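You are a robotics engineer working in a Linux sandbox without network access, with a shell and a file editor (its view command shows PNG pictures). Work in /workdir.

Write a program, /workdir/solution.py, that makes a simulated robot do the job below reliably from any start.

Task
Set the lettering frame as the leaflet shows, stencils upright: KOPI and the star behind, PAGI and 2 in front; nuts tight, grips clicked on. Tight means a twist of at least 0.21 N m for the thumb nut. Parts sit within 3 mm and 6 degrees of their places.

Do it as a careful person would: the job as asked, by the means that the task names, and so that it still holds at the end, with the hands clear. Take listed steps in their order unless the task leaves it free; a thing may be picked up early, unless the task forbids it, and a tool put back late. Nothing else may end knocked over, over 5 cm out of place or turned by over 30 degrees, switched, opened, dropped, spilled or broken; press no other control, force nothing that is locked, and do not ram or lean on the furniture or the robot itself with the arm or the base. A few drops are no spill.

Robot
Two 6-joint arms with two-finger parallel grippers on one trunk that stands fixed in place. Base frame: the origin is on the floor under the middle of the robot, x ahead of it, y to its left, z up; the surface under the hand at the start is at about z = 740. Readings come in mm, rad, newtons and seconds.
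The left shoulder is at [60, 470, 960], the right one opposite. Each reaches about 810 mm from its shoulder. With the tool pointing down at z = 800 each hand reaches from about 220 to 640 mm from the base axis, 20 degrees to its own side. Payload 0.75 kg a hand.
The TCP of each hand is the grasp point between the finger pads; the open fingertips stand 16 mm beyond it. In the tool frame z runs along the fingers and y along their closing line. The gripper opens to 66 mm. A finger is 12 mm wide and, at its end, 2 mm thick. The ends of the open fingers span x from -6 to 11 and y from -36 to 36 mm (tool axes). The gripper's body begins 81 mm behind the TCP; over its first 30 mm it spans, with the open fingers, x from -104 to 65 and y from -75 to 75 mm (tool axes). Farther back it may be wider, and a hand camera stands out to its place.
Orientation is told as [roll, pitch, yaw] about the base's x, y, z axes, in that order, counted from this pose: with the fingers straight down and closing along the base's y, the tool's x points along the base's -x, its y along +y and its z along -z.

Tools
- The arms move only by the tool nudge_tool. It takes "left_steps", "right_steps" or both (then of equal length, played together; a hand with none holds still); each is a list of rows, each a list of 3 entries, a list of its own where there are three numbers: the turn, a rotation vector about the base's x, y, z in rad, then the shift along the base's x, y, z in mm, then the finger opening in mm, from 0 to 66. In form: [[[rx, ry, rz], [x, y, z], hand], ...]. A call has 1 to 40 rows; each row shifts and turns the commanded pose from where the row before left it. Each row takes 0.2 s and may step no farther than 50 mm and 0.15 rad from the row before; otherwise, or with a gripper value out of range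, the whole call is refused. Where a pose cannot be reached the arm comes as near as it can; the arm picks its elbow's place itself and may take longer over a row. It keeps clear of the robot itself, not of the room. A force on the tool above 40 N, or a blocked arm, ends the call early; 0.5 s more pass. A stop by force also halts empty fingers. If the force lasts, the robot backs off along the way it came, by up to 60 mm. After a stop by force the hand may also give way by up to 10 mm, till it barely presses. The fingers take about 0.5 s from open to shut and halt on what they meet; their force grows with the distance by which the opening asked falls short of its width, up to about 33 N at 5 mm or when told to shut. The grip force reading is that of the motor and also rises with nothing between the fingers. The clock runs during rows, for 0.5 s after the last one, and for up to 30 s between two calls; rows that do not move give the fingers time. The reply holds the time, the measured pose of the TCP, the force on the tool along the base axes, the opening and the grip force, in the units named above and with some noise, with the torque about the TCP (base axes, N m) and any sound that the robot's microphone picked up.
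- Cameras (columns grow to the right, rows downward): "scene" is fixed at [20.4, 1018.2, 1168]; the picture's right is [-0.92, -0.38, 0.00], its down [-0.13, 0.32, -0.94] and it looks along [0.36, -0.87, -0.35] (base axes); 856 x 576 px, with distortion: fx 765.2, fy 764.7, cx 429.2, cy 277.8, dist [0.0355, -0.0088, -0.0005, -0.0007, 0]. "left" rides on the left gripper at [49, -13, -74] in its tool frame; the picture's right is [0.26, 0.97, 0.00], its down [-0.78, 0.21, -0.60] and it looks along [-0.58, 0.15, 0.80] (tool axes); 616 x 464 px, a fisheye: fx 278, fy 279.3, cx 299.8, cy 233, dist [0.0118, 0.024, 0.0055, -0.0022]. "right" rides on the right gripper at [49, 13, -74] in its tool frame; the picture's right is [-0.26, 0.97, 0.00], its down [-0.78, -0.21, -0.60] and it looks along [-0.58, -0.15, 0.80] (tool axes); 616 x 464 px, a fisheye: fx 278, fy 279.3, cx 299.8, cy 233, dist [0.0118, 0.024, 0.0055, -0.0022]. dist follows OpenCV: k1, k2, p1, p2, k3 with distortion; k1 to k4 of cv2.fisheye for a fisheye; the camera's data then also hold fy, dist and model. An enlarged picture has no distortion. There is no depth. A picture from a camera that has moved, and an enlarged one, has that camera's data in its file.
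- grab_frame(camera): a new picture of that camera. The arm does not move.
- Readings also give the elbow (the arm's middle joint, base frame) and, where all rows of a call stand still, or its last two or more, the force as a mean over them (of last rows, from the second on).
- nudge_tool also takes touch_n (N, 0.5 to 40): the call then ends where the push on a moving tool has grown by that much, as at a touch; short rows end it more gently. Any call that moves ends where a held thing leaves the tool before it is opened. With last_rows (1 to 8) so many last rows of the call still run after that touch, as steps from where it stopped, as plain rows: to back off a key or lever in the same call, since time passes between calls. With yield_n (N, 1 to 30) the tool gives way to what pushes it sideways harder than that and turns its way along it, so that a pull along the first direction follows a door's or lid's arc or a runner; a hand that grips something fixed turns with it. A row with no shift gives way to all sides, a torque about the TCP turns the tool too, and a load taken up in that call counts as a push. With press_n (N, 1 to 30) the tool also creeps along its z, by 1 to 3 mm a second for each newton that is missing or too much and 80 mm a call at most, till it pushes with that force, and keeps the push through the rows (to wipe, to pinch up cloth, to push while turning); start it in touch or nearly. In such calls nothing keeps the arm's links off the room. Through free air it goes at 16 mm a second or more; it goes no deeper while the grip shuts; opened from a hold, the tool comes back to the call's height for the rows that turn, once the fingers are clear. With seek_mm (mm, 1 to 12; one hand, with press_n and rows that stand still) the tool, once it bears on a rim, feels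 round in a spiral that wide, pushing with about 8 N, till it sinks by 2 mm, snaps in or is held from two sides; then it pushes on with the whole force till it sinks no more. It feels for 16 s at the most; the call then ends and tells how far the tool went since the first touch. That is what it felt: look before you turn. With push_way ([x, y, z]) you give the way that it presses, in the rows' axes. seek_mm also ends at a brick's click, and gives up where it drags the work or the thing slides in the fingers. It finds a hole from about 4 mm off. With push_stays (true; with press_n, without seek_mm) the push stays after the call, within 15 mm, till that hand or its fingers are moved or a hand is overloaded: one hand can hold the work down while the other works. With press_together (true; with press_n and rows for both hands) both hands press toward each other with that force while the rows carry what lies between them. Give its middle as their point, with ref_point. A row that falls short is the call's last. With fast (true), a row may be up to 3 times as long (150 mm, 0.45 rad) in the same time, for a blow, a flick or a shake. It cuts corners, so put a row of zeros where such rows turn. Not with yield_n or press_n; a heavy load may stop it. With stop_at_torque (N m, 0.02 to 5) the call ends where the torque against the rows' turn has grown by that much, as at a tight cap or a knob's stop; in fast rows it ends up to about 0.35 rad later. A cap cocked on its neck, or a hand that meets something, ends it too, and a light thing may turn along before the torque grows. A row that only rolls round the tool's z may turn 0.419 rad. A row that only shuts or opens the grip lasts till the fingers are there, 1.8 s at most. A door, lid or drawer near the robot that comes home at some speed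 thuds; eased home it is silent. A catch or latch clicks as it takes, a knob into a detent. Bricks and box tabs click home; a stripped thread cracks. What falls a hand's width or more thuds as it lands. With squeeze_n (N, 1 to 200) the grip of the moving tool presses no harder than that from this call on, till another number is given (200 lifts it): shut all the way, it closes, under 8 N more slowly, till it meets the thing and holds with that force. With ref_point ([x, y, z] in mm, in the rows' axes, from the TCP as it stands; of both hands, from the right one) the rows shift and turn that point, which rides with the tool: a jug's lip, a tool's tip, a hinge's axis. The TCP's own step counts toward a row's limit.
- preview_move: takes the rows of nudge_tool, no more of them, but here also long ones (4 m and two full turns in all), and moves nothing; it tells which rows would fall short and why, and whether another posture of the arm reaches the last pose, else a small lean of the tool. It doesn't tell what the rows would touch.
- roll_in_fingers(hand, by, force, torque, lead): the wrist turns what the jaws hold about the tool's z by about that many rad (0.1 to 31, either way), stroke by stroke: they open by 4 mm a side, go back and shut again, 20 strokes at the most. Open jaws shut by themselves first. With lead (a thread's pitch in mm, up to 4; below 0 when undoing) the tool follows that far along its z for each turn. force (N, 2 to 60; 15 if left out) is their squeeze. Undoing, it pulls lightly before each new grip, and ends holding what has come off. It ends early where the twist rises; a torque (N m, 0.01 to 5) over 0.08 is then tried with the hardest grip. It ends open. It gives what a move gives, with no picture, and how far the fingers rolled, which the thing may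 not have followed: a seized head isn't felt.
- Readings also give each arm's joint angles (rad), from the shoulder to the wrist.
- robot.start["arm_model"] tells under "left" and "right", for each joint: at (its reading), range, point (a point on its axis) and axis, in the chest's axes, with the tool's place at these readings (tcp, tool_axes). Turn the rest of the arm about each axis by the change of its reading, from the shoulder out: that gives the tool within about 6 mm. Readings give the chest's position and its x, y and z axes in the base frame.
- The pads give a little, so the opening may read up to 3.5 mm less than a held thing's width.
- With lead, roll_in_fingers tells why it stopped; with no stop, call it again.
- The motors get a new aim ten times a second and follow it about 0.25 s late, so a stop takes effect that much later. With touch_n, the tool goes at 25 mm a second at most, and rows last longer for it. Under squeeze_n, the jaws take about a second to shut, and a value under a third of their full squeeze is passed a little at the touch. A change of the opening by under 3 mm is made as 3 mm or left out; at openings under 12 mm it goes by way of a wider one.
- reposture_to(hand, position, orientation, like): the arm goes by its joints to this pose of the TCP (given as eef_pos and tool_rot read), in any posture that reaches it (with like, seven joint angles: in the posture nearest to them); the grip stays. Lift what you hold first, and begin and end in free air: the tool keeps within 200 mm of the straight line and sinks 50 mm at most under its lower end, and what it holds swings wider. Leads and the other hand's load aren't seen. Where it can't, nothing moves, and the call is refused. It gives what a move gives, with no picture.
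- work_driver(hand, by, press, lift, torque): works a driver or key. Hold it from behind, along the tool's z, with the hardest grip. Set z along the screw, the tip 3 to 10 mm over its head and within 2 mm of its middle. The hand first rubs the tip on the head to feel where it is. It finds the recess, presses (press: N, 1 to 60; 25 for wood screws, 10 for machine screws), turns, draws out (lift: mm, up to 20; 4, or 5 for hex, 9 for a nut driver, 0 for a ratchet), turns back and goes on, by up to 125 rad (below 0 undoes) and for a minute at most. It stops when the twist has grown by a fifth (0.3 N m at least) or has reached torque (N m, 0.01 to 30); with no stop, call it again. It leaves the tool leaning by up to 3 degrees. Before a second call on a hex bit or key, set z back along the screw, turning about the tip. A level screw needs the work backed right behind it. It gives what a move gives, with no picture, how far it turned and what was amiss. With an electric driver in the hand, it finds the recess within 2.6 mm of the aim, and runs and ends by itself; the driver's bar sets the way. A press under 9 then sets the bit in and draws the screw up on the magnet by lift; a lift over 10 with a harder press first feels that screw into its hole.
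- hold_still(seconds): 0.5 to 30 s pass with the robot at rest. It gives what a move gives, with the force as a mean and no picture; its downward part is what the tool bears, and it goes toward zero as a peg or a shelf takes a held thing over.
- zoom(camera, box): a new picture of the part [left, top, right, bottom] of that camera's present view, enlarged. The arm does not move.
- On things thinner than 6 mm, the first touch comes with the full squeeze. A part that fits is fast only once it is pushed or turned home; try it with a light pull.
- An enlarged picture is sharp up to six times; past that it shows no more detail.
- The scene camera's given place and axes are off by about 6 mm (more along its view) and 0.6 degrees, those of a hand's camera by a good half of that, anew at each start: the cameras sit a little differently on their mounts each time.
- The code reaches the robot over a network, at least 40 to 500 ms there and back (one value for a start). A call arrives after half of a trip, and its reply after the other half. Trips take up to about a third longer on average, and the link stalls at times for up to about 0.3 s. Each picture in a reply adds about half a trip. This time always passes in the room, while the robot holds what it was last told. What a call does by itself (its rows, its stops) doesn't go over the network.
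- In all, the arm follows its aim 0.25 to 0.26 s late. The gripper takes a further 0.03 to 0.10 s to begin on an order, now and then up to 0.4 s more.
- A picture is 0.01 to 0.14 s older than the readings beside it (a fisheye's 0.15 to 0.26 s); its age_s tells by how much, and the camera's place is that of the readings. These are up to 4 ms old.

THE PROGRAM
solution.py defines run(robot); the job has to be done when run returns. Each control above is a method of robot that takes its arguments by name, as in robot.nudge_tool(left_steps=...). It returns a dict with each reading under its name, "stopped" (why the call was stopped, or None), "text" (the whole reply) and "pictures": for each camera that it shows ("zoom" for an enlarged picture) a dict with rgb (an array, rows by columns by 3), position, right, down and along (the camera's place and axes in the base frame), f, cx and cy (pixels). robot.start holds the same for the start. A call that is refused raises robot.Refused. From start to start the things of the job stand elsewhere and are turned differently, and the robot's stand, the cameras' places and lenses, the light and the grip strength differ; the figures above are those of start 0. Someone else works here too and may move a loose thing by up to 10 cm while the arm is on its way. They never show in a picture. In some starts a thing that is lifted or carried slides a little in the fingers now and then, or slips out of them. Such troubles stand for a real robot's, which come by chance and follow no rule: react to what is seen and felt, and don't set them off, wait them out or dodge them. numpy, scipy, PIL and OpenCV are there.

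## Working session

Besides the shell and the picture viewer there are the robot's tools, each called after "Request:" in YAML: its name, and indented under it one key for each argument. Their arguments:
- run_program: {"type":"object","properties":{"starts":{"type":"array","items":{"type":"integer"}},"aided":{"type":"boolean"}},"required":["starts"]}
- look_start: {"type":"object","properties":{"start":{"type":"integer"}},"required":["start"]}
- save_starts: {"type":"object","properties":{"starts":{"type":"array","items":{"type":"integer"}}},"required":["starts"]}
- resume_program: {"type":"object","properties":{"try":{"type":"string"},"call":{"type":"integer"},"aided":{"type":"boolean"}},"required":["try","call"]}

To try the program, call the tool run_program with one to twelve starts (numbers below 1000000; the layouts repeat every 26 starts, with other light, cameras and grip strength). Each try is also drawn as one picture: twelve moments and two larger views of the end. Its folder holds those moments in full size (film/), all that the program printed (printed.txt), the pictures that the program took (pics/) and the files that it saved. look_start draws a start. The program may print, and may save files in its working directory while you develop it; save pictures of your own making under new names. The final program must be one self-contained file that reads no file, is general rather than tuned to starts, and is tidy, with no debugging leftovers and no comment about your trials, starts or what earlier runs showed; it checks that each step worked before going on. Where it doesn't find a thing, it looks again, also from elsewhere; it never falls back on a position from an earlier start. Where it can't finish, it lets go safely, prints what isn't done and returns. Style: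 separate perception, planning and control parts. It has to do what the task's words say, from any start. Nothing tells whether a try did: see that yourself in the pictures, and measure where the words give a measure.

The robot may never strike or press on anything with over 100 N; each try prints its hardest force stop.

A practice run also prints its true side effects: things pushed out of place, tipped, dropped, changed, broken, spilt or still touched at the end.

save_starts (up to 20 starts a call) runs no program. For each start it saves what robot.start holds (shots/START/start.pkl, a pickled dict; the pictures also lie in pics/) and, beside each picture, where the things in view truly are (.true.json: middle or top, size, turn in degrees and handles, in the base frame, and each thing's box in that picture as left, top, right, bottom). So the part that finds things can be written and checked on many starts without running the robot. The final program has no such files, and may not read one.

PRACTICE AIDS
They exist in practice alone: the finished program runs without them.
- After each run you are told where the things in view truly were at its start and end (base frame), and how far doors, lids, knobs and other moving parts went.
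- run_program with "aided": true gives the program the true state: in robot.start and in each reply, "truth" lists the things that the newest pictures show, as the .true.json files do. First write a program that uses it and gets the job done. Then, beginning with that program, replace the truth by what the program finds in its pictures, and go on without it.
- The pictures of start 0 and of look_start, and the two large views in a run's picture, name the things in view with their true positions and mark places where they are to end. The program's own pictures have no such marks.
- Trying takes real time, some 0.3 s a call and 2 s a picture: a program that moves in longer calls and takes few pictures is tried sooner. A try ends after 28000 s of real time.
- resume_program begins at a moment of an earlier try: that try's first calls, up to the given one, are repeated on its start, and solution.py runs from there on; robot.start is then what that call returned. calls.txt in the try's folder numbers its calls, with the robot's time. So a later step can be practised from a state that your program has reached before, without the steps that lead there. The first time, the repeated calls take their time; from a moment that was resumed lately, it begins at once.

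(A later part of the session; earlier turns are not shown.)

```bash
cd /workdir && cat src/b_models.py src/c_track.py
```

```text
# =====================================================================================
# Part models
# =====================================================================================

UNKNOWN, BOARD, TABLE, METAL, GREY, GREY_SIDE, BLUE, WOOD, RED, BLACK, FINGER, BORE = range(12)
# How each paint looks under white light: log brightness, log red / blue, log red / green.
LOOKS = np.array([[np.nan] * 3, [4.75, 0.34, 0.12], [4.45, -0.05, -0.12], [4.95, 0, 0], [5.2, 0.05, 0.01],
                  [4.75, 0.05, 0.01], [3.75, -0.88, -0.42], [4.55, 0.55, 0.3], [4.3, 1.15, 1.05],
                  [3.85, -0.02, -0.01], [3.65, 0, 0], [3.1, -0.02, -0.01]])

TABLE_Z, BOARD_Z = 740.0, 752.0
FRAME_TOP, LEDGE, EAR_TOP = 13.0, 6.0, 10.5           # above the board
STUD_X, STUD_Y, STUD_TOP = 66.0, 132.0, 44.5
PIN_Y, PIN_TOP = 172.0, 22.5
ROW_X, PITCH = 39.0, 44.45
PLATE_Z = 27.0                                        # the plate's middle when it lies on the stencils
NUT_START, NUT_Z = 47.3, 40.0                         # a nut's middle at the thread's start, and on the plate
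LEAD, FLAT = 1.25, np.pi / 4                          # the thread's pitch; the turn from one flat of a nut to the next
KNOB_Z = EAR_TOP + 20
BOARD_X, BOARD_Y = (-195.0, 135.0), (-450.0, 450.0)   # in the frame's axes
TABLE_EDGE = -235.0


def frame_shape():
    """Origin under the frame's middle; x points from the FRONT label to the back row."""
    solids = []
    for s in (1, -1):
        solids += [box((-90, 90), (s * 109.5, s * 150), (0, FRAME_TOP), METAL, UNKNOWN, 2),
                   box((s * 65.5, s * 90), (-113, 113), (0, FRAME_TOP), METAL, UNKNOWN, 2),
                   box((-20, 20), (s * 149, s * 190), (0, EAR_TOP), METAL, UNKNOWN, 0.6),
                   box((s * 60, s * 66), (-110, 110), (0, LEDGE), METAL, UNKNOWN),
                   lathe([(4, EAR_TOP), (4, PIN_TOP - 3), (2, PIN_TOP)], UNKNOWN, centre=(0, s * PIN_Y), facets=8)]
        solids += [lathe([(4.2, FRAME_TOP), (4.2, STUD_TOP)], UNKNOWN, centre=(t * STUD_X, s * STUD_Y), facets=8)
                   for t in (1, -1)]
        solids += [box((-66, 66), (s * y - 1.5, s * y + 1.5), (0, FRAME_TOP), METAL, UNKNOWN, (0, 1.4))
                   for y in (PITCH / 2, PITCH * 1.5)]
    solids += [box((-12.5, 12.5), (-113, 113), (0, FRAME_TOP), METAL, UNKNOWN, 2),
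               box((-18, 18), (-110, 110), (0, LEDGE), METAL, UNKNOWN),
               box((-85, -71), (-45, 45), (FRAME_TOP, FRAME_TOP + 0.2), RED)]
    return Shape(solids, 5.0)


def bench_shape():
    """The board and the table under it, in the frame's axes."""
    return Shape([box(BOARD_X, BOARD_Y, (TABLE_Z - BOARD_Z, 0), BOARD),
                  box((TABLE_EDGE, 330), (-800, 700), (-40, TABLE_Z - BOARD_Z), TABLE, UNKNOWN)], 4.0)


def stencil_shape():
    """Origin at the middle; x points to the top of the letter."""
    solids = [box((-21.6, 21.6), (-15.6, 15.6), (-8, -4.7), BLUE)]
    for s in (1, -1):
        solids += [box((s * 21.5, s * 26), (-20, 20), (-6, 8), GREY, GREY_SIDE),
                   box((-26, 26), (s * 15.5, s * 20), (-6, 8), GREY, GREY_SIDE)]
    return Shape(solids, 4.0)


def plate_shape():
    """Origin at the middle; the axes are the frame's when the plate is on."""
    solids = [box((-16.5, 16.5), (-107, 107), (-4.3, 5), WOOD)]
    for s in (1, -1):
        solids += [box((-90, 90), (s * 106, s * 150), (-4.3, 5), WOOD),
                   box((s * 61.5, s * 90), (-107, 107), (-4.3, 5), WOOD)]
        solids += [lathe([(5.7, 4), (5.7, 5.1)], BORE, centre=(t * STUD_X, s * STUD_Y), facets=8) for t in (1, -1)]
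    return Shape(solids, 5.0)


def nut_shape():
    """Origin at the middle, hub down; flats face x and y."""
    return Shape([lathe([(14.85, -2.6), (14.85, 8)], BLACK, facets=8), lathe([(9, -8), (9, -2)], BLACK),
                  lathe([(4.7, -8.1), (4.7, 8.1)], BORE, facets=12)], 2.0)


def knob_shape():
    """A lifting grip: origin at the middle, socket down."""
    return Shape([lathe([(11, -20), (11, -7.5)], RED, facets=24),
                  lathe([(11, -8), (14, 4), (14, 15), (10, 20)], RED, facets=24)], 2.2)


SIGNS, SYMMETRIC = "KOPI*AG2R7", "OI"
# The stencils' floors from above, in cells of 1.5 mm, in the order of SIGNS.
SIGN_PICTURES = """
................... ................... ................... ................... ...................
..+++++....+++++... ................... ..+++++++++++...... ........+++........ ...................
.######+..######+.. ....+++++++++++.... .+############+.... .......+###+....... ...................
.######+..######... ...#############... .###############+.. .......+###+....... ...................
.######+.+######... ..###############.. .################.. .......#####....... .........+.........
.######+.######+... .+#######+#######+. .+######++#######+. .......#####....... ........+#+........
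.######+.######.... .+######...######+. .#######...######+. .......#####....... ........+#+........
.######++#####+.... .+######...######+. .#######...#######. .......#####....... ........###........
.######+######+.... .+######...######+. .#######...#######. .......#####....... .......+###+.......
.#############..... .+######...######+. .#######...######+. .......#####....... .......#####.......
.############+..... .#######...#######. .#######+++######+. .......#####....... ++###############++
.############+..... .#######...#######. .################+. .......#####....... .+###############+.
.#############..... .#######...#######. .###############+.. .......#####....... ...+###########+...
.#############..... .#######...#######. .##############+... .......#####....... ....+#########+....
.#############+.... .#######...#######. .########+++++..... .......#####....... .....+#######+.....
.######++######.... .+######...######+. .#######........... .......#####....... .....+#######+.....
.######+.######.... .+######...######+. .#######........... .......#####....... .....#########.....
.######+.######+... .+######...######+. .#######........... .......#####....... ....+####+####+....
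.######+.+######... .+######...######+. .+######........... .......#####....... ....+##+...+##+....
.######+..######... .+#######+#######+. .+######........... .......#####....... ....++.......++....
.+#####+..+#####+.. ..###############.. .+######........... .......#####....... ....+.........+....
.++++++...+#####+.. ...#############... .+++++++........... .......+###+....... ...................
.+++++++...#####+.. ....+++++++++++.... ..++++++........... .......+###+....... ...................
................... ................... ................... ........+++........ ...................
................... ................... ................... ................... ...................

................... ................... ................... ................... ...................
.....+++++++++..... ......+++++........ .......++++........ ..+++++++++++...... ..+++++++++++++++..
....###########.... ...++#########+.... ....+#########+.... .+#############+... ..###############+.
....###########.... ..+#############... ...#############... .###############+.. ..###############+.
....###########.... ..##############+.. ..+##############.. .################+. ..###############+.
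....###########.... .+######+++######.. ..#######+#######+. .#######+++######+. ..++++++++#######+.
...+#####+#####+... .#######...######+. .+######...######+. .#######...######+. ..........#######..
...+#####+#####+... .#######...######+. .+######...######+. .#######...######+. .........#######+..
...+#####.#####+... .#######...+#####+. .+######...######+. .#######...######+. ........+#######...
...######.######... .#######........... .+######...######+. .#######+++######+. ........#######+...
...######.######... .#######..+++++++.. .....++...+######.. .###############+.. .......+######+....
...######.######... .#######.########+. .........+######+.. .##############+... .......#######.....
...#####+.+#####... .#######.########+. .........#######... .##############+... ......#######+.....
..+#####+.+#####+.. .#######.+#######+. ........#######.... .#######++#######.. ......#######......
..+#####+.+#####+.. .#######..+######+. ......+#######..... .#######..+######+. .....#######+......
..+#####...#####+.. .#######...######+. .....+#######...... .#######..+######+. .....#######.......
..+######+######+.. .#######...######+. ....+######+....... .#######..+######+. ....+######+.......
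..###############.. .#######...######+. ...+######+........ .+######..+######+. ....#######........
..###############.. .+######...######+. ..+######+......... .+######..+######+. ...+#######........
..###############.. .+######++#######+. ..#######++++###+.. .+######..+######+. ...+######+........
..#####+...+#####.. ..++++++++#######+. ..###############+. .+######..+#####++. ...+++###+.........
..+++++.....+++++.. ...+++++++##+++#++. ..+++++++++######+. ..++++++..+####+++. ....++++++.........
..+++++.....+++++.. ....+++####+...#++. ..+++++++++++###+.. ..++++++..+####++.. ...+++++++.........
................... ................... ................... ................... ...................
................... ................... ................... ................... ..#................
"""
GLYPHS = dict(zip(SIGNS, (np.array([[".+#".index(mark) / 2 for mark in line.split()[k]] for line in block.splitlines()])
                          for block in SIGN_PICTURES.strip().split("\n\n") for k in range(5))))

PAD = np.array([3.4, 0, 11.0])       # the point of the pads that a grip is centred on, in the tool's axes
# Cross-sections of a finger: z, then its corners in x and y. The pad lies in the plane y = 0.
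FINGER_LAYERS = [(16, [(-1.6, 0.1), (8.4, 0.1), (8.1, 2), (-1.6, 2)]),
                 (-20, [(-14.4, 3.5), (13, 2), (15.5, 17.5), (-19, 17)]),
                 (-40, [(-30, 2), (25, 2), (25, 25), (-30, 25)]),
                 (-78, [(-28, 3), (20, 3), (20, 27), (-28, 27)])]


def finger_shape(s, layers):
    """The finger on the tool's side s of y."""
    rings = [[(x, s * y, z) for x, y in corners] for z, corners in layers]
    return Shape([Solid(a + b, FINGER) for a, b in zip(rings, rings[1:])], 0.6, 17)


FRAME, BENCH, STENCIL, PLATE, NUT, KNOB = (frame_shape(), bench_shape(), stencil_shape(), plate_shape(),
                                           nut_shape(), knob_shape())
STUD_RIMS = [(3.0, STUD_TOP), (3.8, STUD_TOP - 1.4)]      # radius and height of the edges round a post's tip
PIN_RIMS = [(1.8, PIN_TOP), (4.2, PIN_TOP - 3.7)]
STENCIL_WALLS = Shape(STENCIL.solids[1:])
FINGERTIPS = {s: finger_shape(s, FINGER_LAYERS[:2]) for s in (1, -1)}
FINGER_ROOTS = {s: finger_shape(s, FINGER_LAYERS[1:]) for s in (1, -1)}
PALM = Shape([box((-45, 30), (-80, 80), (-110, -72), FINGER)], 20.0)


def hand_bodies(tool, opening):
    """What a hand's camera sees of the hand; the two fingertips come first."""
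    return [Body(shapes[s], tool @ pose((0, s * opening / 2, 0)))
            for shapes in (FINGERTIPS, FINGER_ROOTS) for s in (1, -1)] + [Body(PALM, tool)]


# The rest of the hand, in the tool's axes: rail and motor, camera, and the bracket opposite it.
HAND_BLOCKS = [box((-30, 30), (-75, 75), (-115, -78), FINGER), box((-36, 36), (-45, 45), (-230, -110), FINGER),
               box((25, 65), (-36, 36), (-125, -81), FINGER), box((-104, -25), (-30, 30), (-140, -90), FINGER)]
# The slats that the plate lies on at first, in its axes.
SLATS = Shape([box((-90, 90), (s * 105, s * 150), (-13, -4), UNKNOWN) for s in (1, -1)], 200)
# The end of the board where the stencils lie at first, in the frame's axes.
STENCILS_PLACE = Shape([box(BOARD_X, (BOARD_Y[0], -235), (0, 5), UNKNOWN)], 200)
# Room that is kept free: the robot's stand, and in the frame's axes the leaflet and the table's right end.
STAND = Shape([box((0, 182), (-620, 620), (770, 836), UNKNOWN)], 200)
SURROUNDS = Shape([Solid([(x, y, z) for y in (-350, 350) for x, z in ((148, -12), (300, 250), (450, 250), (450, -12))],
                         UNKNOWN), box((-150, 200), (-800, -480), (-12, 60), UNKNOWN)], 200)


# =====================================================================================
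# Perception: pictures and model fitting
# =====================================================================================

LOOK_NOISE = np.array([0.45, 0.1, 0.06])
SCATTER = np.random.default_rng(0).standard_normal((1500, 6)) * np.linspace(0.7, 2, 1500)[:, None]


class View:
    """A picture with its camera's lens and pose (axes: right, down, along)."""

    def __init__(self, picture):
        self.rgb = np.ascontiguousarray(picture["rgb"])
        u, _, v = np.linalg.svd(np.array([picture[k] for k in ("right", "down", "along")], float).T)
        self.told = pose(picture["position"], u @ v)
        self.T = self.told.copy()
        self.focal = np.array([picture["f"], picture.get("fy", picture["f"])], float)
        self.centre = np.array([picture["cx"], picture["cy"]], float)
        self.fisheye = picture.get("model") == "fisheye"
        self.k = np.array(picture.get("dist", np.zeros(4)), float)
        self.colour = self.rgb.astype(np.float32)
        red, green, blue = cv2.split(np.log(cv2.GaussianBlur(self.colour, (0, 0), 0.8) + 8))
        self.looks = cv2.merge([(red + green + blue) / 3, red - blue, red - green])
        self.carried, self._blurred = [], (0, self.looks)

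    @property
    def at(self):
        return self.T[:3, 3]

    @property
    def hand(self):
        """The bodies that ride with the camera."""
        return [Body(b.shape, self.T @ b.T, b.name) for b in self.carried]

    def blurred(self, sigma):
        if self._blurred[0] != sigma:
            self._blurred = sigma, cv2.GaussianBlur(self.looks, (0, 0), sigma)
        return self._blurred[1]

    def _bend(self, t2):
        k = self.k
        if self.fisheye:
            return 1 + t2 * (k[0] + t2 * (k[1] + t2 * (k[2] + t2 * k[3])))
        return 1 + t2 * (k[0] + t2 * k[1])

    def project(self, points):
        q = (np.asarray(points, float) - self.at) @ self.T[:3, :3]
        r = np.hypot(q[..., 0], q[..., 1]) + 1e-9
        t = np.arctan2(r, q[..., 2])
        t = np.minimum(t, 1.5) if self.fisheye else np.tan(np.minimum(t, 1.05))
        return q[..., :2] * (t * self._bend(t * t) / r)[..., None] * self.focal + self.centre

    def rays(self, pixels):
        q = (np.asarray(pixels, float) - self.centre) / self.focal
        bent = np.linalg.norm(q, axis=-1) + 1e-9
        t = bent
        for _ in range(6):
            t = bent / self._bend(t * t)
        t = t if self.fisheye else np.arctan(t)
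        return np.concatenate([q * (np.sin(t) / bent)[..., None], np.cos(t)[..., None]], -1) @ self.T[:3, :3].T

    def on_level(self, pixels, z):
        """Where the rays through these pixels meet the level z."""
        rays = self.rays(pixels)
        return self.at + rays * ((z - self.at[2]) / np.minimum(rays[..., 2], -1e-3))[..., None]

    def inside(self, pixels, margin=4):
        height, width = self.rgb.shape[:2]
        ok = ((pixels > margin) & (pixels < (width - 1 - margin, height - 1 - margin))).all(-1)
        if self.fisheye:
            ok &= np.linalg.norm(pixels - (width / 2, height / 2), axis=-1) < 0.49 * width - margin
        return ok

    @staticmethod
    def sample(image, pixels):
        flat = np.asarray(pixels, np.float32).reshape(-1, 2)
        count = len(flat)
        flat = np.resize(flat, (count // 1024 + 1, 1024, 2))
        values = cv2.remap(image, flat, None, cv2.INTER_LINEAR, borderMode=cv2.BORDER_REPLICATE)
        return values.reshape((-1,) + image.shape[2:])[:count].reshape(np.shape(pixels)[:-1] + image.shape[2:])

    def visible(self, points, bodies, slack=1.5):
        """Whether the points are in the picture and nothing of the bodies or the hand hides them."""
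        offsets = points - self.at
        depth = cast(list(bodies) + self.hand, self.at, unit(offsets))[0]
        return self.inside(self.project(points)) & (depth > np.linalg.norm(offsets, axis=1) - slack)


class Outline:
    """Points at which a body's paint should end against another paint in one view."""

    def __init__(self, view, body, scene, limit=500, behind=UNKNOWN, clear=3.0):
        self.view, self.body = view, body
        shape, R = body.shape, body.T[:3, :3]
        points = apply(body.T, shape.points)
        facing = np.einsum("ijk,ik->ij", shape.normals, unit(view.at - points) @ R)
        paint = np.where(facing[:, 0] > facing[:, 1], shape.paints[:, 0], shape.paints[:, 1])
        front = facing > 0
        crease = front.all(1) & (shape.paints.max(1) == GREY_SIDE) & (shape.paints.min(1) == GREY)
        keep = np.flatnonzero(((front[:, 0] != front[:, 1]) & (paint != UNKNOWN) | crease)
                              & view.inside(view.project(points)))
        if len(keep) > 3 * limit:
            keep = keep[np.linspace(0, len(keep) - 1, 3 * limit).astype(int)]
        points, paint, crease = points[keep], np.where(crease, GREY, paint)[keep], crease[keep]
        tangents = shape.tangents[keep] @ R.T
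        outward = np.where(crease[:, None], shape.normals[keep].sum(1) * (1, 1, 0), shape.normals[keep].sum(1)) @ R.T
        pixels = view.project(points)
        along = view.project(points + tangents * 0.2) - pixels
        normals = unit(along)[:, ::-1] * (1, -1)
        sign = np.sign(((view.project(points + outward * 0.2) - pixels) * normals).sum(1))
        normals *= sign[:, None]
        bodies = [body] + [b for b in list(scene) + view.hand if b is not body]
        probes = pixels + normals * np.array([-0.7, 1.2, clear])[:, None, None]
        depth, found, owner = (a.reshape(3, -1) for a in cast(bodies, view.at, view.rays(probes.reshape(-1, 2))))
        distance = np.linalg.norm(points - view.at, axis=1)
        found = np.where(owner < 0, behind, found)
        good = (owner[0] == 0) & (depth[0] > distance - 2.5) & (found[1] == found[2]) & (found[1] != paint)
        good &= (depth[1] > distance - 3) & (owner[1] == owner[2]) & (np.linalg.norm(along, axis=1) > 0.02)
        good &= (found[0] != found[1]) & ~((owner[1] == 0) & (found[1] == GREY))
        step = (LOOKS[found[1]] - LOOKS[paint]) / LOOK_NOISE
        size = np.linalg.norm(step, axis=1)
        good &= np.nan_to_num(size) > 0.8
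        good = np.flatnonzero(good)
        if len(good) > limit:
            good = good[np.linspace(0, len(good) - 1, limit).astype(int)]
        self.local = shape.points[keep][good]
        self.normals = normals[good]
        self.weights = (step[good] / size[good, None] / LOOK_NOISE).astype(np.float32)
        self.contrast = size[good]
        self.targets, self.found = pixels[good], np.zeros(len(good), bool)

    def __len__(self):
        return len(self.local)

    def pixels(self):
        return self.view.project(apply(self.body.T, self.local))

    def _profiles(self, image, pixels, offsets):
        across = self.normals[:, None, :] * offsets[None, :, None]
        along = self.normals[:, None, ::-1] * (1.3, -1.3)
        return sum(self.view.sample(image, pixels[:, None] + across + k * along) for k in (-1, 0, 1)) / 3

    def search(self, reach):
        """Finds the expected step of colour within so many pixels across each point."""
        if not len(self):
            return
        pixels, rows = self.pixels(), np.arange(len(self))
        offsets = np.arange(-reach - 1.5, reach + 1.6, 0.5)
        values = np.einsum("ijk,ik->ij", self._profiles(self.view.looks, pixels, offsets), self.weights)
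        steps = (values[:, 6:] - values[:, :-6]) / self.contrast[:, None]
        offsets = offsets[3:-3]
        sharp = values[:, 4:-2] - values[:, 2:-4]
        peak = np.zeros(steps.shape, bool)
        peak[:, 1:-1] = (sharp[:, 1:-1] >= sharp[:, :-2]) & (sharp[:, 1:-1] > sharp[:, 2:])
        merit = np.where(peak, np.minimum(steps, 0.8) * (1 - 0.5 * (offsets / reach) ** 2), 0)
        best = merit.argmax(1)
        self.found = (merit[rows, best] > 0) & (steps[rows, best] > 0.2)
        self.targets = pixels + self.normals * offsets[best, None]
        # The edge lies where the colours of its two sides are mixed half and half.
        fine = np.arange(-2.0, 2.1, 0.5)
        colours = self._profiles(self.view.colour, self.targets, fine)
        first, change = colours[:, 0], colours[:, -1] - colours[:, 0]
        share = np.einsum("ijk,ik->ij", colours - first[:, None], change) / ((change ** 2).sum(1)[:, None] + 1e-6)
        area = (np.clip(share, 0, 1).sum(1) - 0.5) * 0.5
        self.targets += self.normals * np.clip(2.0 - area, -1, 1)[:, None]

    def misses(self):
        return ((self.pixels() - self.targets) * self.normals).sum(1)

    def slopes(self):
        """The points and how their misses change as they move."""
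        points = apply(self.body.T, self.local)
        shifted = self.view.project(points + 0.1 * np.eye(3)[:, None]) - self.view.project(points)
        return points, (shifted * self.normals).sum(2).T / 0.1

    def agreement(self, tolerance=1.3):
        """How many of the points have their edge."""
        return int((self.found & (np.abs(self.misses()) < tolerance)).sum()) if len(self) else 0


def fit(pairs, things, expected, information, scene, reaches=(8, 4, 2.5), riders=(), **outline_options):
    """Moves things (views or bodies) till the outlines of the (view, body) pairs lie on the pictures' edges.

    The information matrix holds them to their expected poses; the riders go with the last of the things.
    Returns the outlines and the poses' covariance.
    """
    slot = {id(thing): slice(6 * i, 6 * i + 6) for i, thing in enumerate(things)}
    outlines = []
    for turn_number, reach in enumerate(reaches):
        if turn_number == 0 or reaches[turn_number - 1] > 3:
            outlines = [Outline(view, body, scene, **outline_options) for view, body in pairs]
        for outline in outlines:
            outline.search(reach)
        for scale in np.geomspace(reach * 0.7, max(reach * 0.2, 0.6), 4):
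            H = information.copy()
            g = information @ np.concatenate([gap(thing.T, T) for thing, T in zip(things, expected)])
            for outline in filter(len, outlines):
                miss = outline.misses()
                points, slopes = outline.slopes()
                weight = outline.found / (1 + (miss / scale) ** 2) ** 2 / max(scale, 1.2) ** 2
                J = np.zeros((len(miss), len(g)))
                for thing, sign in ((things[-1] if outline.body in riders else outline.body, 1), (outline.view, -1)):
                    if id(thing) in slot:
                        J[:, slot[id(thing)]] = sign * np.c_[slopes, np.cross(points - thing.at, slopes)]
                H += J.T @ (J * weight[:, None])
                g += J.T @ (miss * weight)
            step = -np.linalg.solve(H, g)
            for thing in things:
                before, thing.T = thing.T, moved(thing.T, step[slot[id(thing)]])
            for rider in riders:
                rider.T = things[-1].T @ inverse(before) @ rider.T
    return outlines, np.linalg.inv(H)


def agreement(outlines, tolerance=1.3):
    """The share of outline points that have their edge, and their number."""
    count = sum(o.agreement(tolerance) for o in outlines)
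    return count / max(sum(map(len, outlines)), 1), count


def merit_of(outlines, tolerance=0.9):
    """From 0 to 1: how closely the outlines lie on the pictures' edges; few points count for less."""
    misses = np.concatenate([np.where(o.found, o.misses(), 99) for o in outlines if len(o)] + [[99] * 6])
    return float(np.exp(-0.5 * (misses / tolerance) ** 2).mean())


def edge_scores(outlines, pixel_sets, blur):
    """For each trial placing of the outlines' points, how much of the expected steps is there."""
    view = outlines[0].view
    looks = view.blurred(blur / 2)
    normals = np.vstack([o.normals for o in outlines]) * blur
    weights = np.vstack([o.weights / o.contrast[:, None] for o in outlines])
    steps = view.sample(looks, pixel_sets + normals) - view.sample(looks, pixel_sets - normals)
    return (np.clip((steps * weights).sum(-1), -0.2, 0.7) * view.inside(pixel_sets)).mean(-1)


def aim_view(view, bodies, scene, angle, rolls=(0,)):
    """Coarse search for a view's orientation within this angle."""
    outlines = [o for o in (Outline(view, b, scene, 300 // len(bodies) + 40) for b in bodies) if len(o)]
    if not outlines:
        return
    points = np.vstack([apply(o.body.T, o.local) for o in outlines]) - view.at
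    blur = max(2.5, angle * view.focal[0] / 8)
    grid = np.arange(-angle, angle + 1e-6, blur / view.focal[0])
    trials = np.array(list(itertools.product(grid, grid, rolls))) @ view.T[:3, :3].T
    pixels = view.project(np.einsum("nj,tjk->tnk", points, Rotation.from_rotvec(trials).as_matrix()) + view.at)
    scores = edge_scores(outlines, pixels, blur) * (1 - 0.1 * (trials ** 2).sum(1) / angle ** 2)
    view.T = moved(view.T, np.r_[0, 0, 0, trials[scores.argmax()]])


def promising_poses(body, views, scene, information, behind, count):
    """So many poses of a body, about as far off as the information allows, at which its edges match best."""
    outlines = [o for o in (Outline(view, body, scene, 80, behind) for view in views) if len(o)]
    if not outlines:
        return []
    steps = SCATTER @ np.linalg.cholesky(np.linalg.inv(information)).T
    turns = Rotation.from_rotvec(steps[:, 3:]).as_matrix().swapaxes(1, 2)
    pixels = [o.view.project(o.local @ body.T[:3, :3].T @ turns + body.at + steps[:, None, :3]) for o in outlines]
    scores = sum(len(o) * edge_scores([o], placings, 4) for o, placings in zip(outlines, pixels))
    pixels, poses = np.hstack(pixels), []
    for _ in range(count):
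        best = scores.argmax()
        poses.append(moved(body.T, steps[best]))
        scores[np.linalg.norm(pixels - pixels[best], axis=2).mean(1) < 5] = -np.inf
    return poses
```

```bash
cd /workdir && grep -n "CHECKPOINT" runs/035_start55/said.txt; awk '/CHECKPOINT.*4/{f=1} f' runs/035_start55/said.txt | cut -c1-200 | head -90
```

```text
7:CHECKPOINT s1 t 46.9
10:CHECKPOINT s2 t 46.9
75:CHECKPOINT s3 t 251.5
168:CHECKPOINT s4 t 505.9
CHECKPOINT s1 t 46.9
shortfall -9.902215372060596
DONE bringing the frame within reach
CHECKPOINT s2 t 46.9
pick * [ 595.5 -188.9  760. ] right 40 [-180  -15    0] skew 0 cost 7.8 last False t 46.9
  seen 0.88 [1.3 1.2 0.5] view 14
  sign * [ 4.3 74.5] * [ 4.3 74.5 99.9]
  miss [-0.8 -0.6  0.8] opening 38.7 grip force 32.8
  grip 0.86 [1.8 0.  3. ] [-0.4 -1.5 -0.2] view 15 True 0.98 87 [-0.5 -0.2 -0.2]
  place [414.  16. 760.] [-157  -17   -1] hover miss [0.4 0.8 0.9] end miss [1.2 2.1 3. ] [-1.4 -2.2  0.9]
  place [414.  16. 760.] [-157  -17    0] hover miss [0.4 0.8 0.9] end miss [-0.2  0.9  1.2] [ 6.8 10.3 -0.7]
  lies 0.89 [-0.8  0.1  1.3]
pick * [413.2  16.1 761.3] left 40 [-157   -7    0] skew 0 cost 3.6 last True t 94.9
  seen 0.75 [ 2.3 -1.8  0.9] view 17
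  sign * [ 5.4 69.4] * [ 5.4 69.4 92.5]
  miss [-0.1 -0.7  0.4] opening 39.0 grip force 32.7
  grip 0.74 [-0.3 -0.5 -0.5] [ 0.7  2.1 -1. ] view 18 True 0.98 119 [-1.8  1.9 -5.6]
  place [541.1 117.1 768. ] [180  -6   1] hover miss [ 0.   0.2 -0.2] end miss [ 0.8 -0.3  2.7] [-8.8  6.9  4. ]
  place [541.1 117.1 768. ] [179  -6   1] hover miss [ 0.   0.2 -0.2] end miss [-0.4 -0.1  0.4] [ 3.4 -3.4  5. ]
  SURPRISE [-5.7  1.2 -5.5  0.1  0.2  0.2]
  sign * [ 5.2 73.3] * [ 5.2 73.3 98.4]
  seated * 0.85 [-0.1 -0.6 -0.4] [ 0.1 -2.  -0.4] slide [ 0.4 -0.8  0.2] view 19
pick I [ 430.8 -115.9  760. ] left 52 [ 90 -30   0] skew 0 cost 5.2 last True t 123.1
  seen 0.71 [ 0.5  1.3 -2.3] view 20
  sign I [1.8 1.8] I [ 1.8  1.8 90.1]
  miss [-1.   1.  -0.6] opening 50.9 grip force 33.4
  grip 0.85 [-1.  -0.3  3. ] [ 0.1 -1.5  0.2] view 21 True 0.94 132 [ 1.8 -0.4  2.4]
  place [541.4 161.6 768. ] [ 90 -32   0] hover miss [-0.2 -0.  -1.2] end miss [ 0.   0.1 -1.3] [-5.7  2.4  3.9]
  sign I [2.1 2.1] I [ 2.1  2.1 92.1]
  seated I 0.83 [-0.4 -0.5 -1.4] [1.9 0.1 0.2] slide [0.  0.  0.2] view 22
pick P [347.7 -43.5 760. ] left 52 [90 -8  0] skew 0 cost 3.4 last True t 149.5
  seen 0.77 [-0.5 -0.2 -2.1] view 23
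  sign P [  7.4 140.7] P [ 7.4 64.  77.1]
  miss [ 1.5  1.  -0.4] opening 50.9 grip force 32.4
  grip 0.66 [-1.2 -0.3  1.7] [0.4 0.9 0.3] view 24 True 0.96 161 [ 0.1 -0.1  0.4]
  place [541.2 206.  768. ] [90 -7  0] hover miss [-0.3 -0.8 -1.5] end miss [ 0.7 -0.6  1.7] [-3.3  1.3  6.2]
  place [541.2 206.  768. ] [90 -6  0] hover miss [-0.3 -0.8 -1.5] end miss [-0.3  0.6 -0.9] [ 4.2 -1.6  1.3]
  sign P [ 10.1 131.3] P [10.1 63.8 81.9]
  seated P 0.8 [ 0.5 -0.   2. ] [-2.3 -0.2  0.2] slide [-0.3 -0.4 -0.1] view 25
TROUBLE set_stencil the stencil has not sunk into its pocket t 173.4
  sign P [ 8.1 77.7] P [ 8.1 17.8 29.4]
  seated P 0.69 [-1.2  0.9  0. ] [-0.4  0.3 -0.5] slide [ 0.5 -0.2 -0.2] view 27
pick O [ 347.7 -188.9  760. ] left 52 [ 90 -38   0] skew 0 cost 6.0 last True t 179.8
  seen 0.77 [-0.1  0.4 -0.8] view 28
  sign O [7.5 7.5] O [ 7.5  7.5 26.1]
  miss [-1.4 -0.3  0.9] opening 50.6 grip force 32.8
  grip 0.67 [-3.7 -0.4  3. ] [ 0.2 -5.4 -0.1] view 29 True 0.94 168 [ 0.   0.1 -0.2]
  place [541.7 249.9 768. ] [ 90 -43   0] hover miss [0.5 0.8 1.4] end miss [-0.   1.  -0.8] [-3.2  0.4  2.5]
  sign O [11.6 11.6] O [11.6 11.6 19.9]
  seated O 0.75 [-0.3  0.6 -0.3] [ 1.6  0.1 -0.3] slide [ 0.3 -0.1  0.1] view 30
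pick K [ 523.5 -107.8  760. ] right 40 [33  8  0] skew 0 cost 7.6 last False t 205.5
  seen 0.89 [ 2.1  1.7 -0. ] view 31
  sign K [ 7.7 77.3] K [ 7.7 54.9 59.7]
  miss [-0.  -1.   0.4] opening 38.7 grip force 33.7
  grip 0.78 [ 1.5  0.  -1.7] [-0.5 -0.1  0.2] view 32 False 0.69 25 [-0.3 -0.   0.2]
  place [359. -38. 760.] [0 8 0] hover miss [-0.8  0.2 -1.2] end miss [0.4 2.6 2.3] [0.4 1.1 2.7]
  place [359. -38. 760.] [0 8 0] hover miss [-0.8  0.2 -1.2] end miss [-1.  -2.  -0.1] [ 5.   9.1 -0.8]
  [33] right NOT PLACED 0.85 29 3 [-0.2  0.1 -0.5] [0.1 0.1 0. ]
  lies 0.86 [-1.2 -2.6  0.6]
pick K [357.8 -40.6 760.6] left 52 [90 -8  0] skew 0 cost 3.4 last True t 227.3
  seen 0.8 [-1.  -0.6 -2. ] view 34
  sign K [ 8.9 75.2] K [ 8.9 57.1 58.5]
  miss [1.2 0.1 0. ] opening 50.9 grip force 33.2
  grip 0.67 [-2.3 -0.2  1.2] [0.2 0.4 0.2] view 35 True 0.98 131 [ 0.  -0.1 -0.1]
  place [541.1 294.9 768. ] [90 -7  0] hover miss [ 0.6  0.2 -0.7] end miss [-0.1  0.1 -1.4] [ 2.6 -0.8  2.7]
  sign K [11.9 75.8] K [11.9 54.1 61.9]
  seated K 0.82 [ 0.1 -0.2  1. ] [-2.2 -0.4  0.2] slide [-0.2 -0.3  0.1] view 36
DONE the back row
CHECKPOINT s3 t 251.5
pick 2 [ 337.5 -111.6  760. ] left 40 [-70   8   0] skew 0 cost 4.6 last True t 251.5
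  seen 0.78 [-1.1  2.3 -1.7] view 37
  sign 2 [ 18.4 112.9] 2 [18.4 81.5 81.9]
  miss [1.3 0.5 1.4] opening 39.0 grip force 33.1
  grip 0.71 [-0.5 -0.7  1. ] [ 0.6 -0.3  0.8] view 38 True 0.96 93 [0.3 0.2 2.4]
  place [463.  116.7 768. ] [-179    7    1] hover miss [-0.7 -0.7  1.6] end miss [-0.3 -0.6  1.5] [-11.4  10.7   6. ]
  place [463.  116.7 768. ] [-180    7    1] hover miss [-0.7 -0.7  1.6] end miss [ 0.4 -0.7  1.5] [ 2.8 -1.8 10.1]
  place [463.  116.7 768. ] [-179    7    0] hover miss [-0.7 -0.7  1.6] end miss [0.5 0.2 0.6] [10.2 -8.7 -2.5]
  sign 2 [ 17.6 111.6] 2 [17.6 81.4 83.9]
  seated 2 0.73 [-0.7 -1.  -2.4] [ 1.2  0.6 -0.5] slide [-0.6 -0.1  0.2] view 39
pick I [514.  -43.7 760. ] left 52 [-90  37   0] skew 0 cost 6.3 last True t 280.9
  seen 0.82 [-0.8 -0.2 -0.8] view 40
  sign I [5.4 5.4] I [ 5.4  5.4 31.1]
  miss [ 0.6 -0.9  1.4] opening 50.9 grip force 32.6
  grip 0.54 [-0.9 -0.2 -0.1] [0.1 0.  0.5] view 41 True 0.94 97 [-0.3 -0.   0. ]
  place [463.  161.4 768. ] [-89  38   0] hover miss [-0.2  0.5 -0.3] end miss [ 0.8 -0.4  1. ] [-2.6  1.3  4.2]
  sign I [4. 4.] I [ 4.   4.  28.5]
  seated I 0.71 [0.3 0.5 0.3] [ 0.4 -0.2  0.4] slide [0.3 0.2 0. ] view 42
pick G [ 596.8 -116.   760. ] right 40 [180 -23   0] skew 0 cost 8.3 last False t 304.0
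  seen 0.88 [0.1 1.2 0.8] view 43
  sign G [ 8.1 49.6] G [ 8.1 25.6 25.6]
```

```bash
cd /workdir && sed -n 168,260p runs/035_start55/said.txt | cut -c1-200; sed -n 1,10p runs/035_start55/said.txt | cut -c1-400; grep -n "505.9" runs/035_start55/calls.txt | cut -c1-100; cat dev/tail.py; cat dev/mk.sh; ls dev
```

```text
CHECKPOINT s4 t 505.9
pick plate [476.2 528.8 769.4] left 33 [ 0 -7  0] skew 0 cost 3.2 last True t 505.9
  seen 0.79 [-4.7  2.3 -3.4] view 72
  miss [-0.1 -1.1 -0. ] opening 32.6 grip force 33.7
  grip 0.82 [-3.5 -0.3 -0.7] [-0.1  0.8 -0.4] view 73 True 0.99 69 [-0.1  0.1  0.1]
  grip 0.8 [-1.   0.1  0. ] [0.1 0.1 0. ] view 74 True 0.95 38 [ 0. -0. -0.]
  hover [ 0.1  0.5 -2.1  0.1  0.2  0.2]
  down1 [ 2.2 -0.2 21.  -0.4 -0.4  0.3] [-1.   1.9 14.4]
  grip 0.84 [-0.4  0.1 -0.1] [-0.1  0.1 -0.1] view 75 True 0.98 55 [ 0.1 -0.  -0.1]
  grip 0.82 [-0.1 -0.   0. ] [ 0. -0.  0.] view 76 True 0.97 38 [ 0.1  0.1 -0. ]
  hover [ 0.3  0.5  1.1  0.2  0.  -0.1]
  down1 [ 0.5  1.3 20.6  0.  -0.3 -0.3] [-6.9  5.2 13.9]
  grip 0.8 [ 0.3 -0.1 -0.1] [0.2 0.5 0. ] view 77 True 0.95 56 [ 0.1 -0.  -0.2]
  grip 0.82 [ 0.1  0.  -0. ] [ 0.  0. -0.] view 78 True 0.9 35 [-0.1 -0.  -0. ]
  hover [-0.5  0.7 -2.2  0.2  0.3 -0.1]
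  down1 [ 1.2  0.3 20.8 -0.4 -0.4  0.1] [-0.4  0.5 15. ]
  grip 0.84 [-0.5  0.1 -0.1] [ 0.1  0.3 -0.1] view 79 True 0.98 42 [ 0.1  0.  -0.2]
  grip 0.84 [-0.1  0.   0. ] [0. 0. 0.] view 80 True 0.95 39 [-0.1  0.   0.2]
  hover [ 0.6  0.4 -0.1 -0.   0.1  0.1]
  down1 [ 1.4  0.1 20.7 -0.4 -0.6  0.3] [-6.1  3.1 14.8]
TROUBLE set_plate the plate does not go over the studs t 549.5
pick plate [477.  529.5 767.3] left 33 [0 6 0] skew 0 cost 3.2 last True t 560.3
  seen 0.75 [-3.   0.9 -1.6] view 82
  miss [-0.5  0.2 -0.8] opening 32.6 grip force 33.0
  grip 0.82 [-1.9 -0.4 -0.7] [-0.3  0.   0.1] view 83 True 0.79 49 [-0.3  0.   0.2]
  grip 0.8 [-1.1  0.2  0.5] [ 0.3  0.  -0.1] view 84 True 0.76 32 [-0.3 -0.1  0.1]
  hover [ 0.1  0.3  1.9  0.  -0.3  0. ]
  down1 [ 1.8  0.1 21.2  0.2 -0.4 -0. ] [-5.3  3.3 14.6]
  grip 0.81 [-0.2  0.   0. ] [-0.2  0.7  0. ] view 85 True 0.86 37 [ 0.1 -0.1 -0.2]
  grip 0.81 [-0.4 -0.   0. ] [0.  0.1 0. ] view 86 True 0.88 38 [-0.   0.   0.1]
  hover [-0.1 -0.3  0.4  0.  -0.   0. ]
  down1 [ 0.7 -1.  21.1 -0.2 -0.5  0.2] [-2.1  0.3 10.7]
  grip 0.83 [0.4 0.1 0. ] [-0.2  0.5  0. ] view 87 True 0.95 41 [ 0. -0. -0.]
  grip 0.82 [-0.  -0.1 -0.1] [0. 0. 0.] view 88 True 0.95 40 [-0.1 -0.   0.2]
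  hover [-0.6  0.4  1.4  0.1  0.  -0. ]
  down1 [ 1.4 -0.9 21.1 -0.2 -0.3 -0.3] [-2.4  1.2 11.1]
  grip 0.82 [-0.1  0.   0. ] [0.  0.4 0.1] view 89 True 0.95 58 [ 0.1 -0.   0.1]
  grip 0.83 [ 0.  -0.  -0.1] [ 0.  0. -0.] view 90 True 0.95 41 [-0.   0.   0.1]
  hover [-0.2  0.4 -2.   0.3  0.2 -0.1]
  down1 [ 1.1 -0.5 21.1 -0.2 -0.4 -0.2] [ 1.1 -1.4 16.1]
TROUBLE set_plate the plate does not go over the studs t 598.3
  SURPRISE [ 3.6  1.6  3.5 -0.6 -0.4  0. ]
pick plate [474.  529.2 766.2] left 33 [0 4 0] skew 0 cost 3.2 last True t 609.6
  seen 0.76 [-3.1  0.3 -0.7] view 92
  miss [-0.1  0.4  0.2] opening 32.6 grip force 32.9
  grip 0.82 [-1.4 -0.4 -0.9] [-0.   0.1  0.5] view 93 True 0.86 57 [-0.   0.1  0.2]
  grip 0.81 [-1.2  0.2  0.3] [ 0.2  0.1 -0.2] view 94 True 0.93 38 [-0.1 -0.   0.1]
  hover [-0.4  0.7 -0.5  0.  -0.1  0. ]
  down1 [ 1.4 -0.2 21.3 -0.1 -0.3  0. ] [-4.4  3.8 12.9]
  grip 0.8 [-0.  -0.1 -0. ] [0.1 0.6 0. ] view 95 True 0.93 38 [ 0. -0. -0.]
  grip 0.82 [-0.2  0.1  0.1] [-0.  -0.  -0.1] view 96 True 0.95 41 [-0.  -0.   0.1]
  hover [ 0.4  0.1 -0.2 -0.1  0.1  0.1]
  down1 [ 1.2 -0.3 21.1 -0.2 -0.3  0.3] [-2.1  1.1 15.2]
  grip 0.83 [-0.  0.  0.] [ 0.1  0.4 -0. ] view 97 True 0.98 43 [ 0.1 -0.  -0.2]
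  grip 0.84 [-0. -0.  0.] [-0.  -0.   0.1] view 98 True 0.91 39 [0.  0.  0.1]
  hover [-0.1  0.3  0.4  0.1 -0.1 -0. ]
  down1 [ 0.3  0.  21.2  0.  -0.2 -0.1] [-0.7 -0.9 16.3]
  grip 0.83 [ 0.   0.  -0.1] [-0.   0.6 -0.1] view 99 True 0.93 41 [ 0.1 -0.  -0.1]
  grip 0.85 [ 0.1 -0.  -0.1] [0.1 0.  0. ] view 100 True 0.93 40 [0.  0.  0.1]
  hover [ 0.7  0.6 -0.5  0.1 -0.1  0.1]
  down1 [-0.2  0.6 21.4  0.  -0.3  0.2] [-1.1  0.2 15.5]
TROUBLE set_plate the plate does not go over the studs t 653.7
pick plate [467.7 528.4 765.6] left 33 [ 0 -8  0] skew 0 cost 3.2 last True t 702.2
  seen 0.83 [-0.9  0.2 -0.7] view 116
  miss [-0.3  0.6  1.7] opening 32.6 grip force 33.0
  grip 0.81 [-2.  -0.3 -1.3] [0.3 0.5 0.2] view 117 True 0.85 60 [-0.3 -0.1  0.1]
  grip 0.84 [-0.8  0.1 -0.1] [ 0.   0.2 -0.1] view 118 True 1.0 40 [-0.1 -0.   0.2]
  hover [-0.5  0.8 -0.6  0.1  0.1  0. ]
  down1 [ 1.4 -0.3 21.4 -0.4 -0.5  0.1] [-1.5  2.7  8.5]
  grip 0.83 [-0.3  0.  -0. ] [-0.2  0.2 -0.1] view 119 True 0.98 52 [ 0.1 -0.  -0.2]
  grip 0.83 [-0.1 -0.  -0.1] [-0.   0.1 -0. ] view 120 True 0.98 50 [-0.1  0.   0.2]
  hover [ 0.  -0.5  0.7 -0.1 -0.1 -0.4]
  down1 [ 1.8 -1.4 21.2 -0.4 -0.6 -0.5] [-6.2  3.2 12.1]
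  grip 0.82 [-0.  -0.1 -0.1] [-0.4  0.4  0.1] view 121 True 0.97 56 [ 0.1 -0.  -0.1]
  grip 0.83 [-0.1  0.1  0. ] [ 0.1 -0.   0. ] view 122 True 0.98 51 [ 0.1  0.  -0.1]
  hover [-0.4  0.  -1.4 -0.   0.1 -0.2]
  down1 [ 0.3 -0.2 21.1 -0.3 -0.2 -0.1] [-1.9  1.  12.5]
  grip 0.82 [ 0.2 -0.1 -0.2] [-0.   0.3  0. ] view 123 True 0.95 62 [ 0.1 -0.  -0.1]
  grip 0.8 [-0.1  0.1  0.1] [ 0.1 -0.  -0. ] view 124 True 0.95 38 [-0.   0.   0.1]
  hover [-0.3  0.7  0.7 -0.   0.1 -0.1]
  down1 [ 2.1 -0.4 21.2 -0.3 -0.5 -0.2] [-1.9  2.2 13.2]
TROUBLE set_plate the plate does not go over the studs t 747.3
pick plate [469.7 530.1 766.2] left 33 [0 6 0] skew 0 cost 3.2 last True t 757.9
  seen 0.71 [-1.6  0.2 -0.9] view 126
  miss [-1.1 -0.3 -1.6] opening 32.6 grip force 32.7
  grip 0.86 [-1.9 -0.1 -0.6] [-0.   0.2 -0.1] view 127 True 0.86 37 [-0.1  0.1  0.1]
  grip 0.81 [-0.6 -0.   0.1] [-0.   0.1 -0. ] view 128 True 0.88 37 [-0.1 -0.1 -0. ]
  hover [ 0.  -0.5  1.1 -0.2  0.   0.1]
  down1 [-0.9  0.1 21.3  0.  -0.2  0.3] [-2.1  0.8 12.1]
  grip 0.85 [ 0.1 -0.  -0.1] [0.2 0.7 0. ] view 129 True 0.93 40 [ 0.1 -0.  -0.2]
  grip 0.84 [-0.2  0.   0.1] [-0.1  0.  -0.1] view 130 True 0.85 35 [ 0.  -0.  -0.1]
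  hover [ 0.6 -0.2  0.2 -0.1 -0.2  0.2]
  down1 [ 1.9 -1.  21.1 -0.3 -0.5  0.2] [ 0.6 -1.7 14.7]
  [13] right NOT PLACED 0.88 30 4 [0.6 0.9 0.2] [ 0.  -0.1 -0. ]
  found [('I', [431, -116, 760], 0), ('*', [595, -189, 760], 0), ('I', [514, -44, 760], 0), ('7', [514, -188, 760], 0), ('P', [348, -44, 760], 0), ('2', [337, -112, 760], 0), ('K', [523, -108, 760], 0), ('A', [430, -189, 760], 0), ('O', [348, -189, 760], 0), ('G', [597, -116, 760], 0), ('R', [431, -44, 760], 0), ('P', [597, -44, 760], 0)] of ['K', 'O', 'P', 'I', '*', 'P', 'A', 'G', 'I', '2', 'R', 
  found [('plate', [476, 529, 769], 1)] of ['plate']
  found [('grip', [356, 29, 766], 84), ('grip', [268, 401, 755], 78)] of ['grip', 'grip']
  found [('nut', [358, 384, 765], 156), ('nut', [359, 297, 760], 0), ('nut', [288, 255, 754], 90), ('nut', [357, 116, 760], 0)] of ['nut', 'nut', 'nut', 'nut']
DONE finding the frame and the parts
CHECKPOINT s1 t 46.9
shortfall -9.902215372060596
DONE bringing the frame within reach
CHECKPOINT s2 t 46.9
334:334 505.9 s nudge_tool
import pickle,traceback,sys,io,os
def _named():
    G=globals();D={k:v for k,v in G.items() if isinstance(v,Shape) or isinstance(v,type) and v.__module__==Job.__module__}
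    return D
def checkpoint(j,name):
    D={id(v):k for k,v in _named().items()}
    j.calibration.loosen_frame(1e-3,1e-5)
    for b in j.scene.bodies+[a.load for a in j.arms.values() if a.load]: b.__dict__.pop('outlines',None)
    class P(pickle.Pickler):
        def persistent_id(s,o):
            if o is j.link: return 'link'
            return D.get(id(o))
    P(open(name+'.ckpt','wb')).dump(j);say('CHECKPOINT',name,'t',j.link.readings['time'])
def restore(robot,path):
    D=_named();D['link']=Link(robot)
    class U(pickle.Unpickler):
        def persistent_load(s,k): return D[k]
    j=U(open(path,'rb')).load()
    if not hasattr(j,'pull'):
        j.pull=0;j.origin=j.scene.bench.T
        for s in j.studs: s.unseen=0
    return j
def dump():
    pickle.dump(dict(A=ALOG,V=VLOG),open('log.pkl','wb'));open('said.txt','w').write('\n'.join(SAID)+'\n')
import collections;LOGF=collections.deque(maxlen=0)
RESUME=None;FROM=0;UNTIL=9
def main(j):
    for k,(name,step) in list(enumerate(j.steps()))[FROM:UNTIL]:
        j.work_through(step);say('DONE',name);checkpoint(j,'s%d'%(k+1));dump()
def run(robot):
    j=restore(robot,RESUME) if RESUME else Job(robot)
    try: main(j);print('OK',end=' ')
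    except Exception as e:
        say(traceback.format_exc()[-1500:]);print('FAILED',repr(e)[:150],[s[5:] for s in SAID if s.startswith('DONE')][-1:])
    try: j.leave()
    except Exception as e: say(traceback.format_exc()[-1500:]);print('LEAVE FAILED')
    print('troubles',sum(s.startswith('TROUBLE') for s in SAID),'bugs',sum('BUG' in s for s in SAID),'MB',__import__('resource').getrusage(0).ru_maxrss//1024);dump()
def st(j,arm,tag,ref):
    g=gap(arm.tool@inverse(arm.grip),ref);say(tag,g[:3],(g[3:]/DEG).round(),'lag',gap(arm.aim,arm.reading)[:3],'F',arm.force,'M',arm.moment.round(2)*100,arm.opening)
def zoomat(j,arm,p,r,name):
    v=j.picture(arm);c=v.project(p);b=[int(c[0]-r),int(c[1]-r),int(c[0]+r),int(c[1]+r)]
    z=j.link.robot.zoom(camera=arm.side,box=b)['pictures']['zoom'];pickle.dump((z,v.T,v.told,j.scene.frame.T),open(name+'.pkl','wb'))
def brief(r): return [l for l in r['text'].split('\n') if not l.startswith(('left_','right_','chest'))]
cd /workdir; cat src/*.py dev/tail.py $1 > solution.py; python3 -c "exec(open(\"solution.py\").read())"
a.png
al.py
b.png
bundle.py
cam.py
crops.py
ed.py
errs.py
ev1.py
events.py
exp1.py
exp10.py
exp11.py
exp12.py
exp13.py
exp14.py
exp2.py
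exp3.py
exp4.py
exp5.py
exp6.py
exp7.py
exp8.py
exp9.py
far.py
fing.py
fingers.py
fingfit.py
full.py
glyphs.pkl
gripfit.py
head0.py
head1.py
head2.py
jamplan.py
kinfit.py
lag.py
lag2.py
lag3.py
letters.pkl
lib.py
mk.sh
mon.txt
mont.py
mountev.py
mounts.pkl
old
order.py
parts_009_start28.pkl
parts_009_start30.pkl
parts_009_start36.pkl
parts_009_start39.pkl
parts_009_start45.pkl
parts_009_start46.pkl
parts_009_start47.pkl
parts_009_start50.pkl
pc2.py
picks.py
pinfit.py
places.py
plansim.py
postcheck.py
r1.txt
r2.txt
resurvey.py
show.py
signs.py
signs2.py
stiff.py
stiff2.py
stiff3.py
studfit.py
sum.sh
t1.py
t10.py
t11.py
t12.py
t13.py
t14.py
t15.py
t2.py
t3.py
t4.py
t4b.py
t4c.py
t4d.py
t5.py
t6.py
t7.py
t8.py
t9.py
tail.py
zooms.py
zs.py
```

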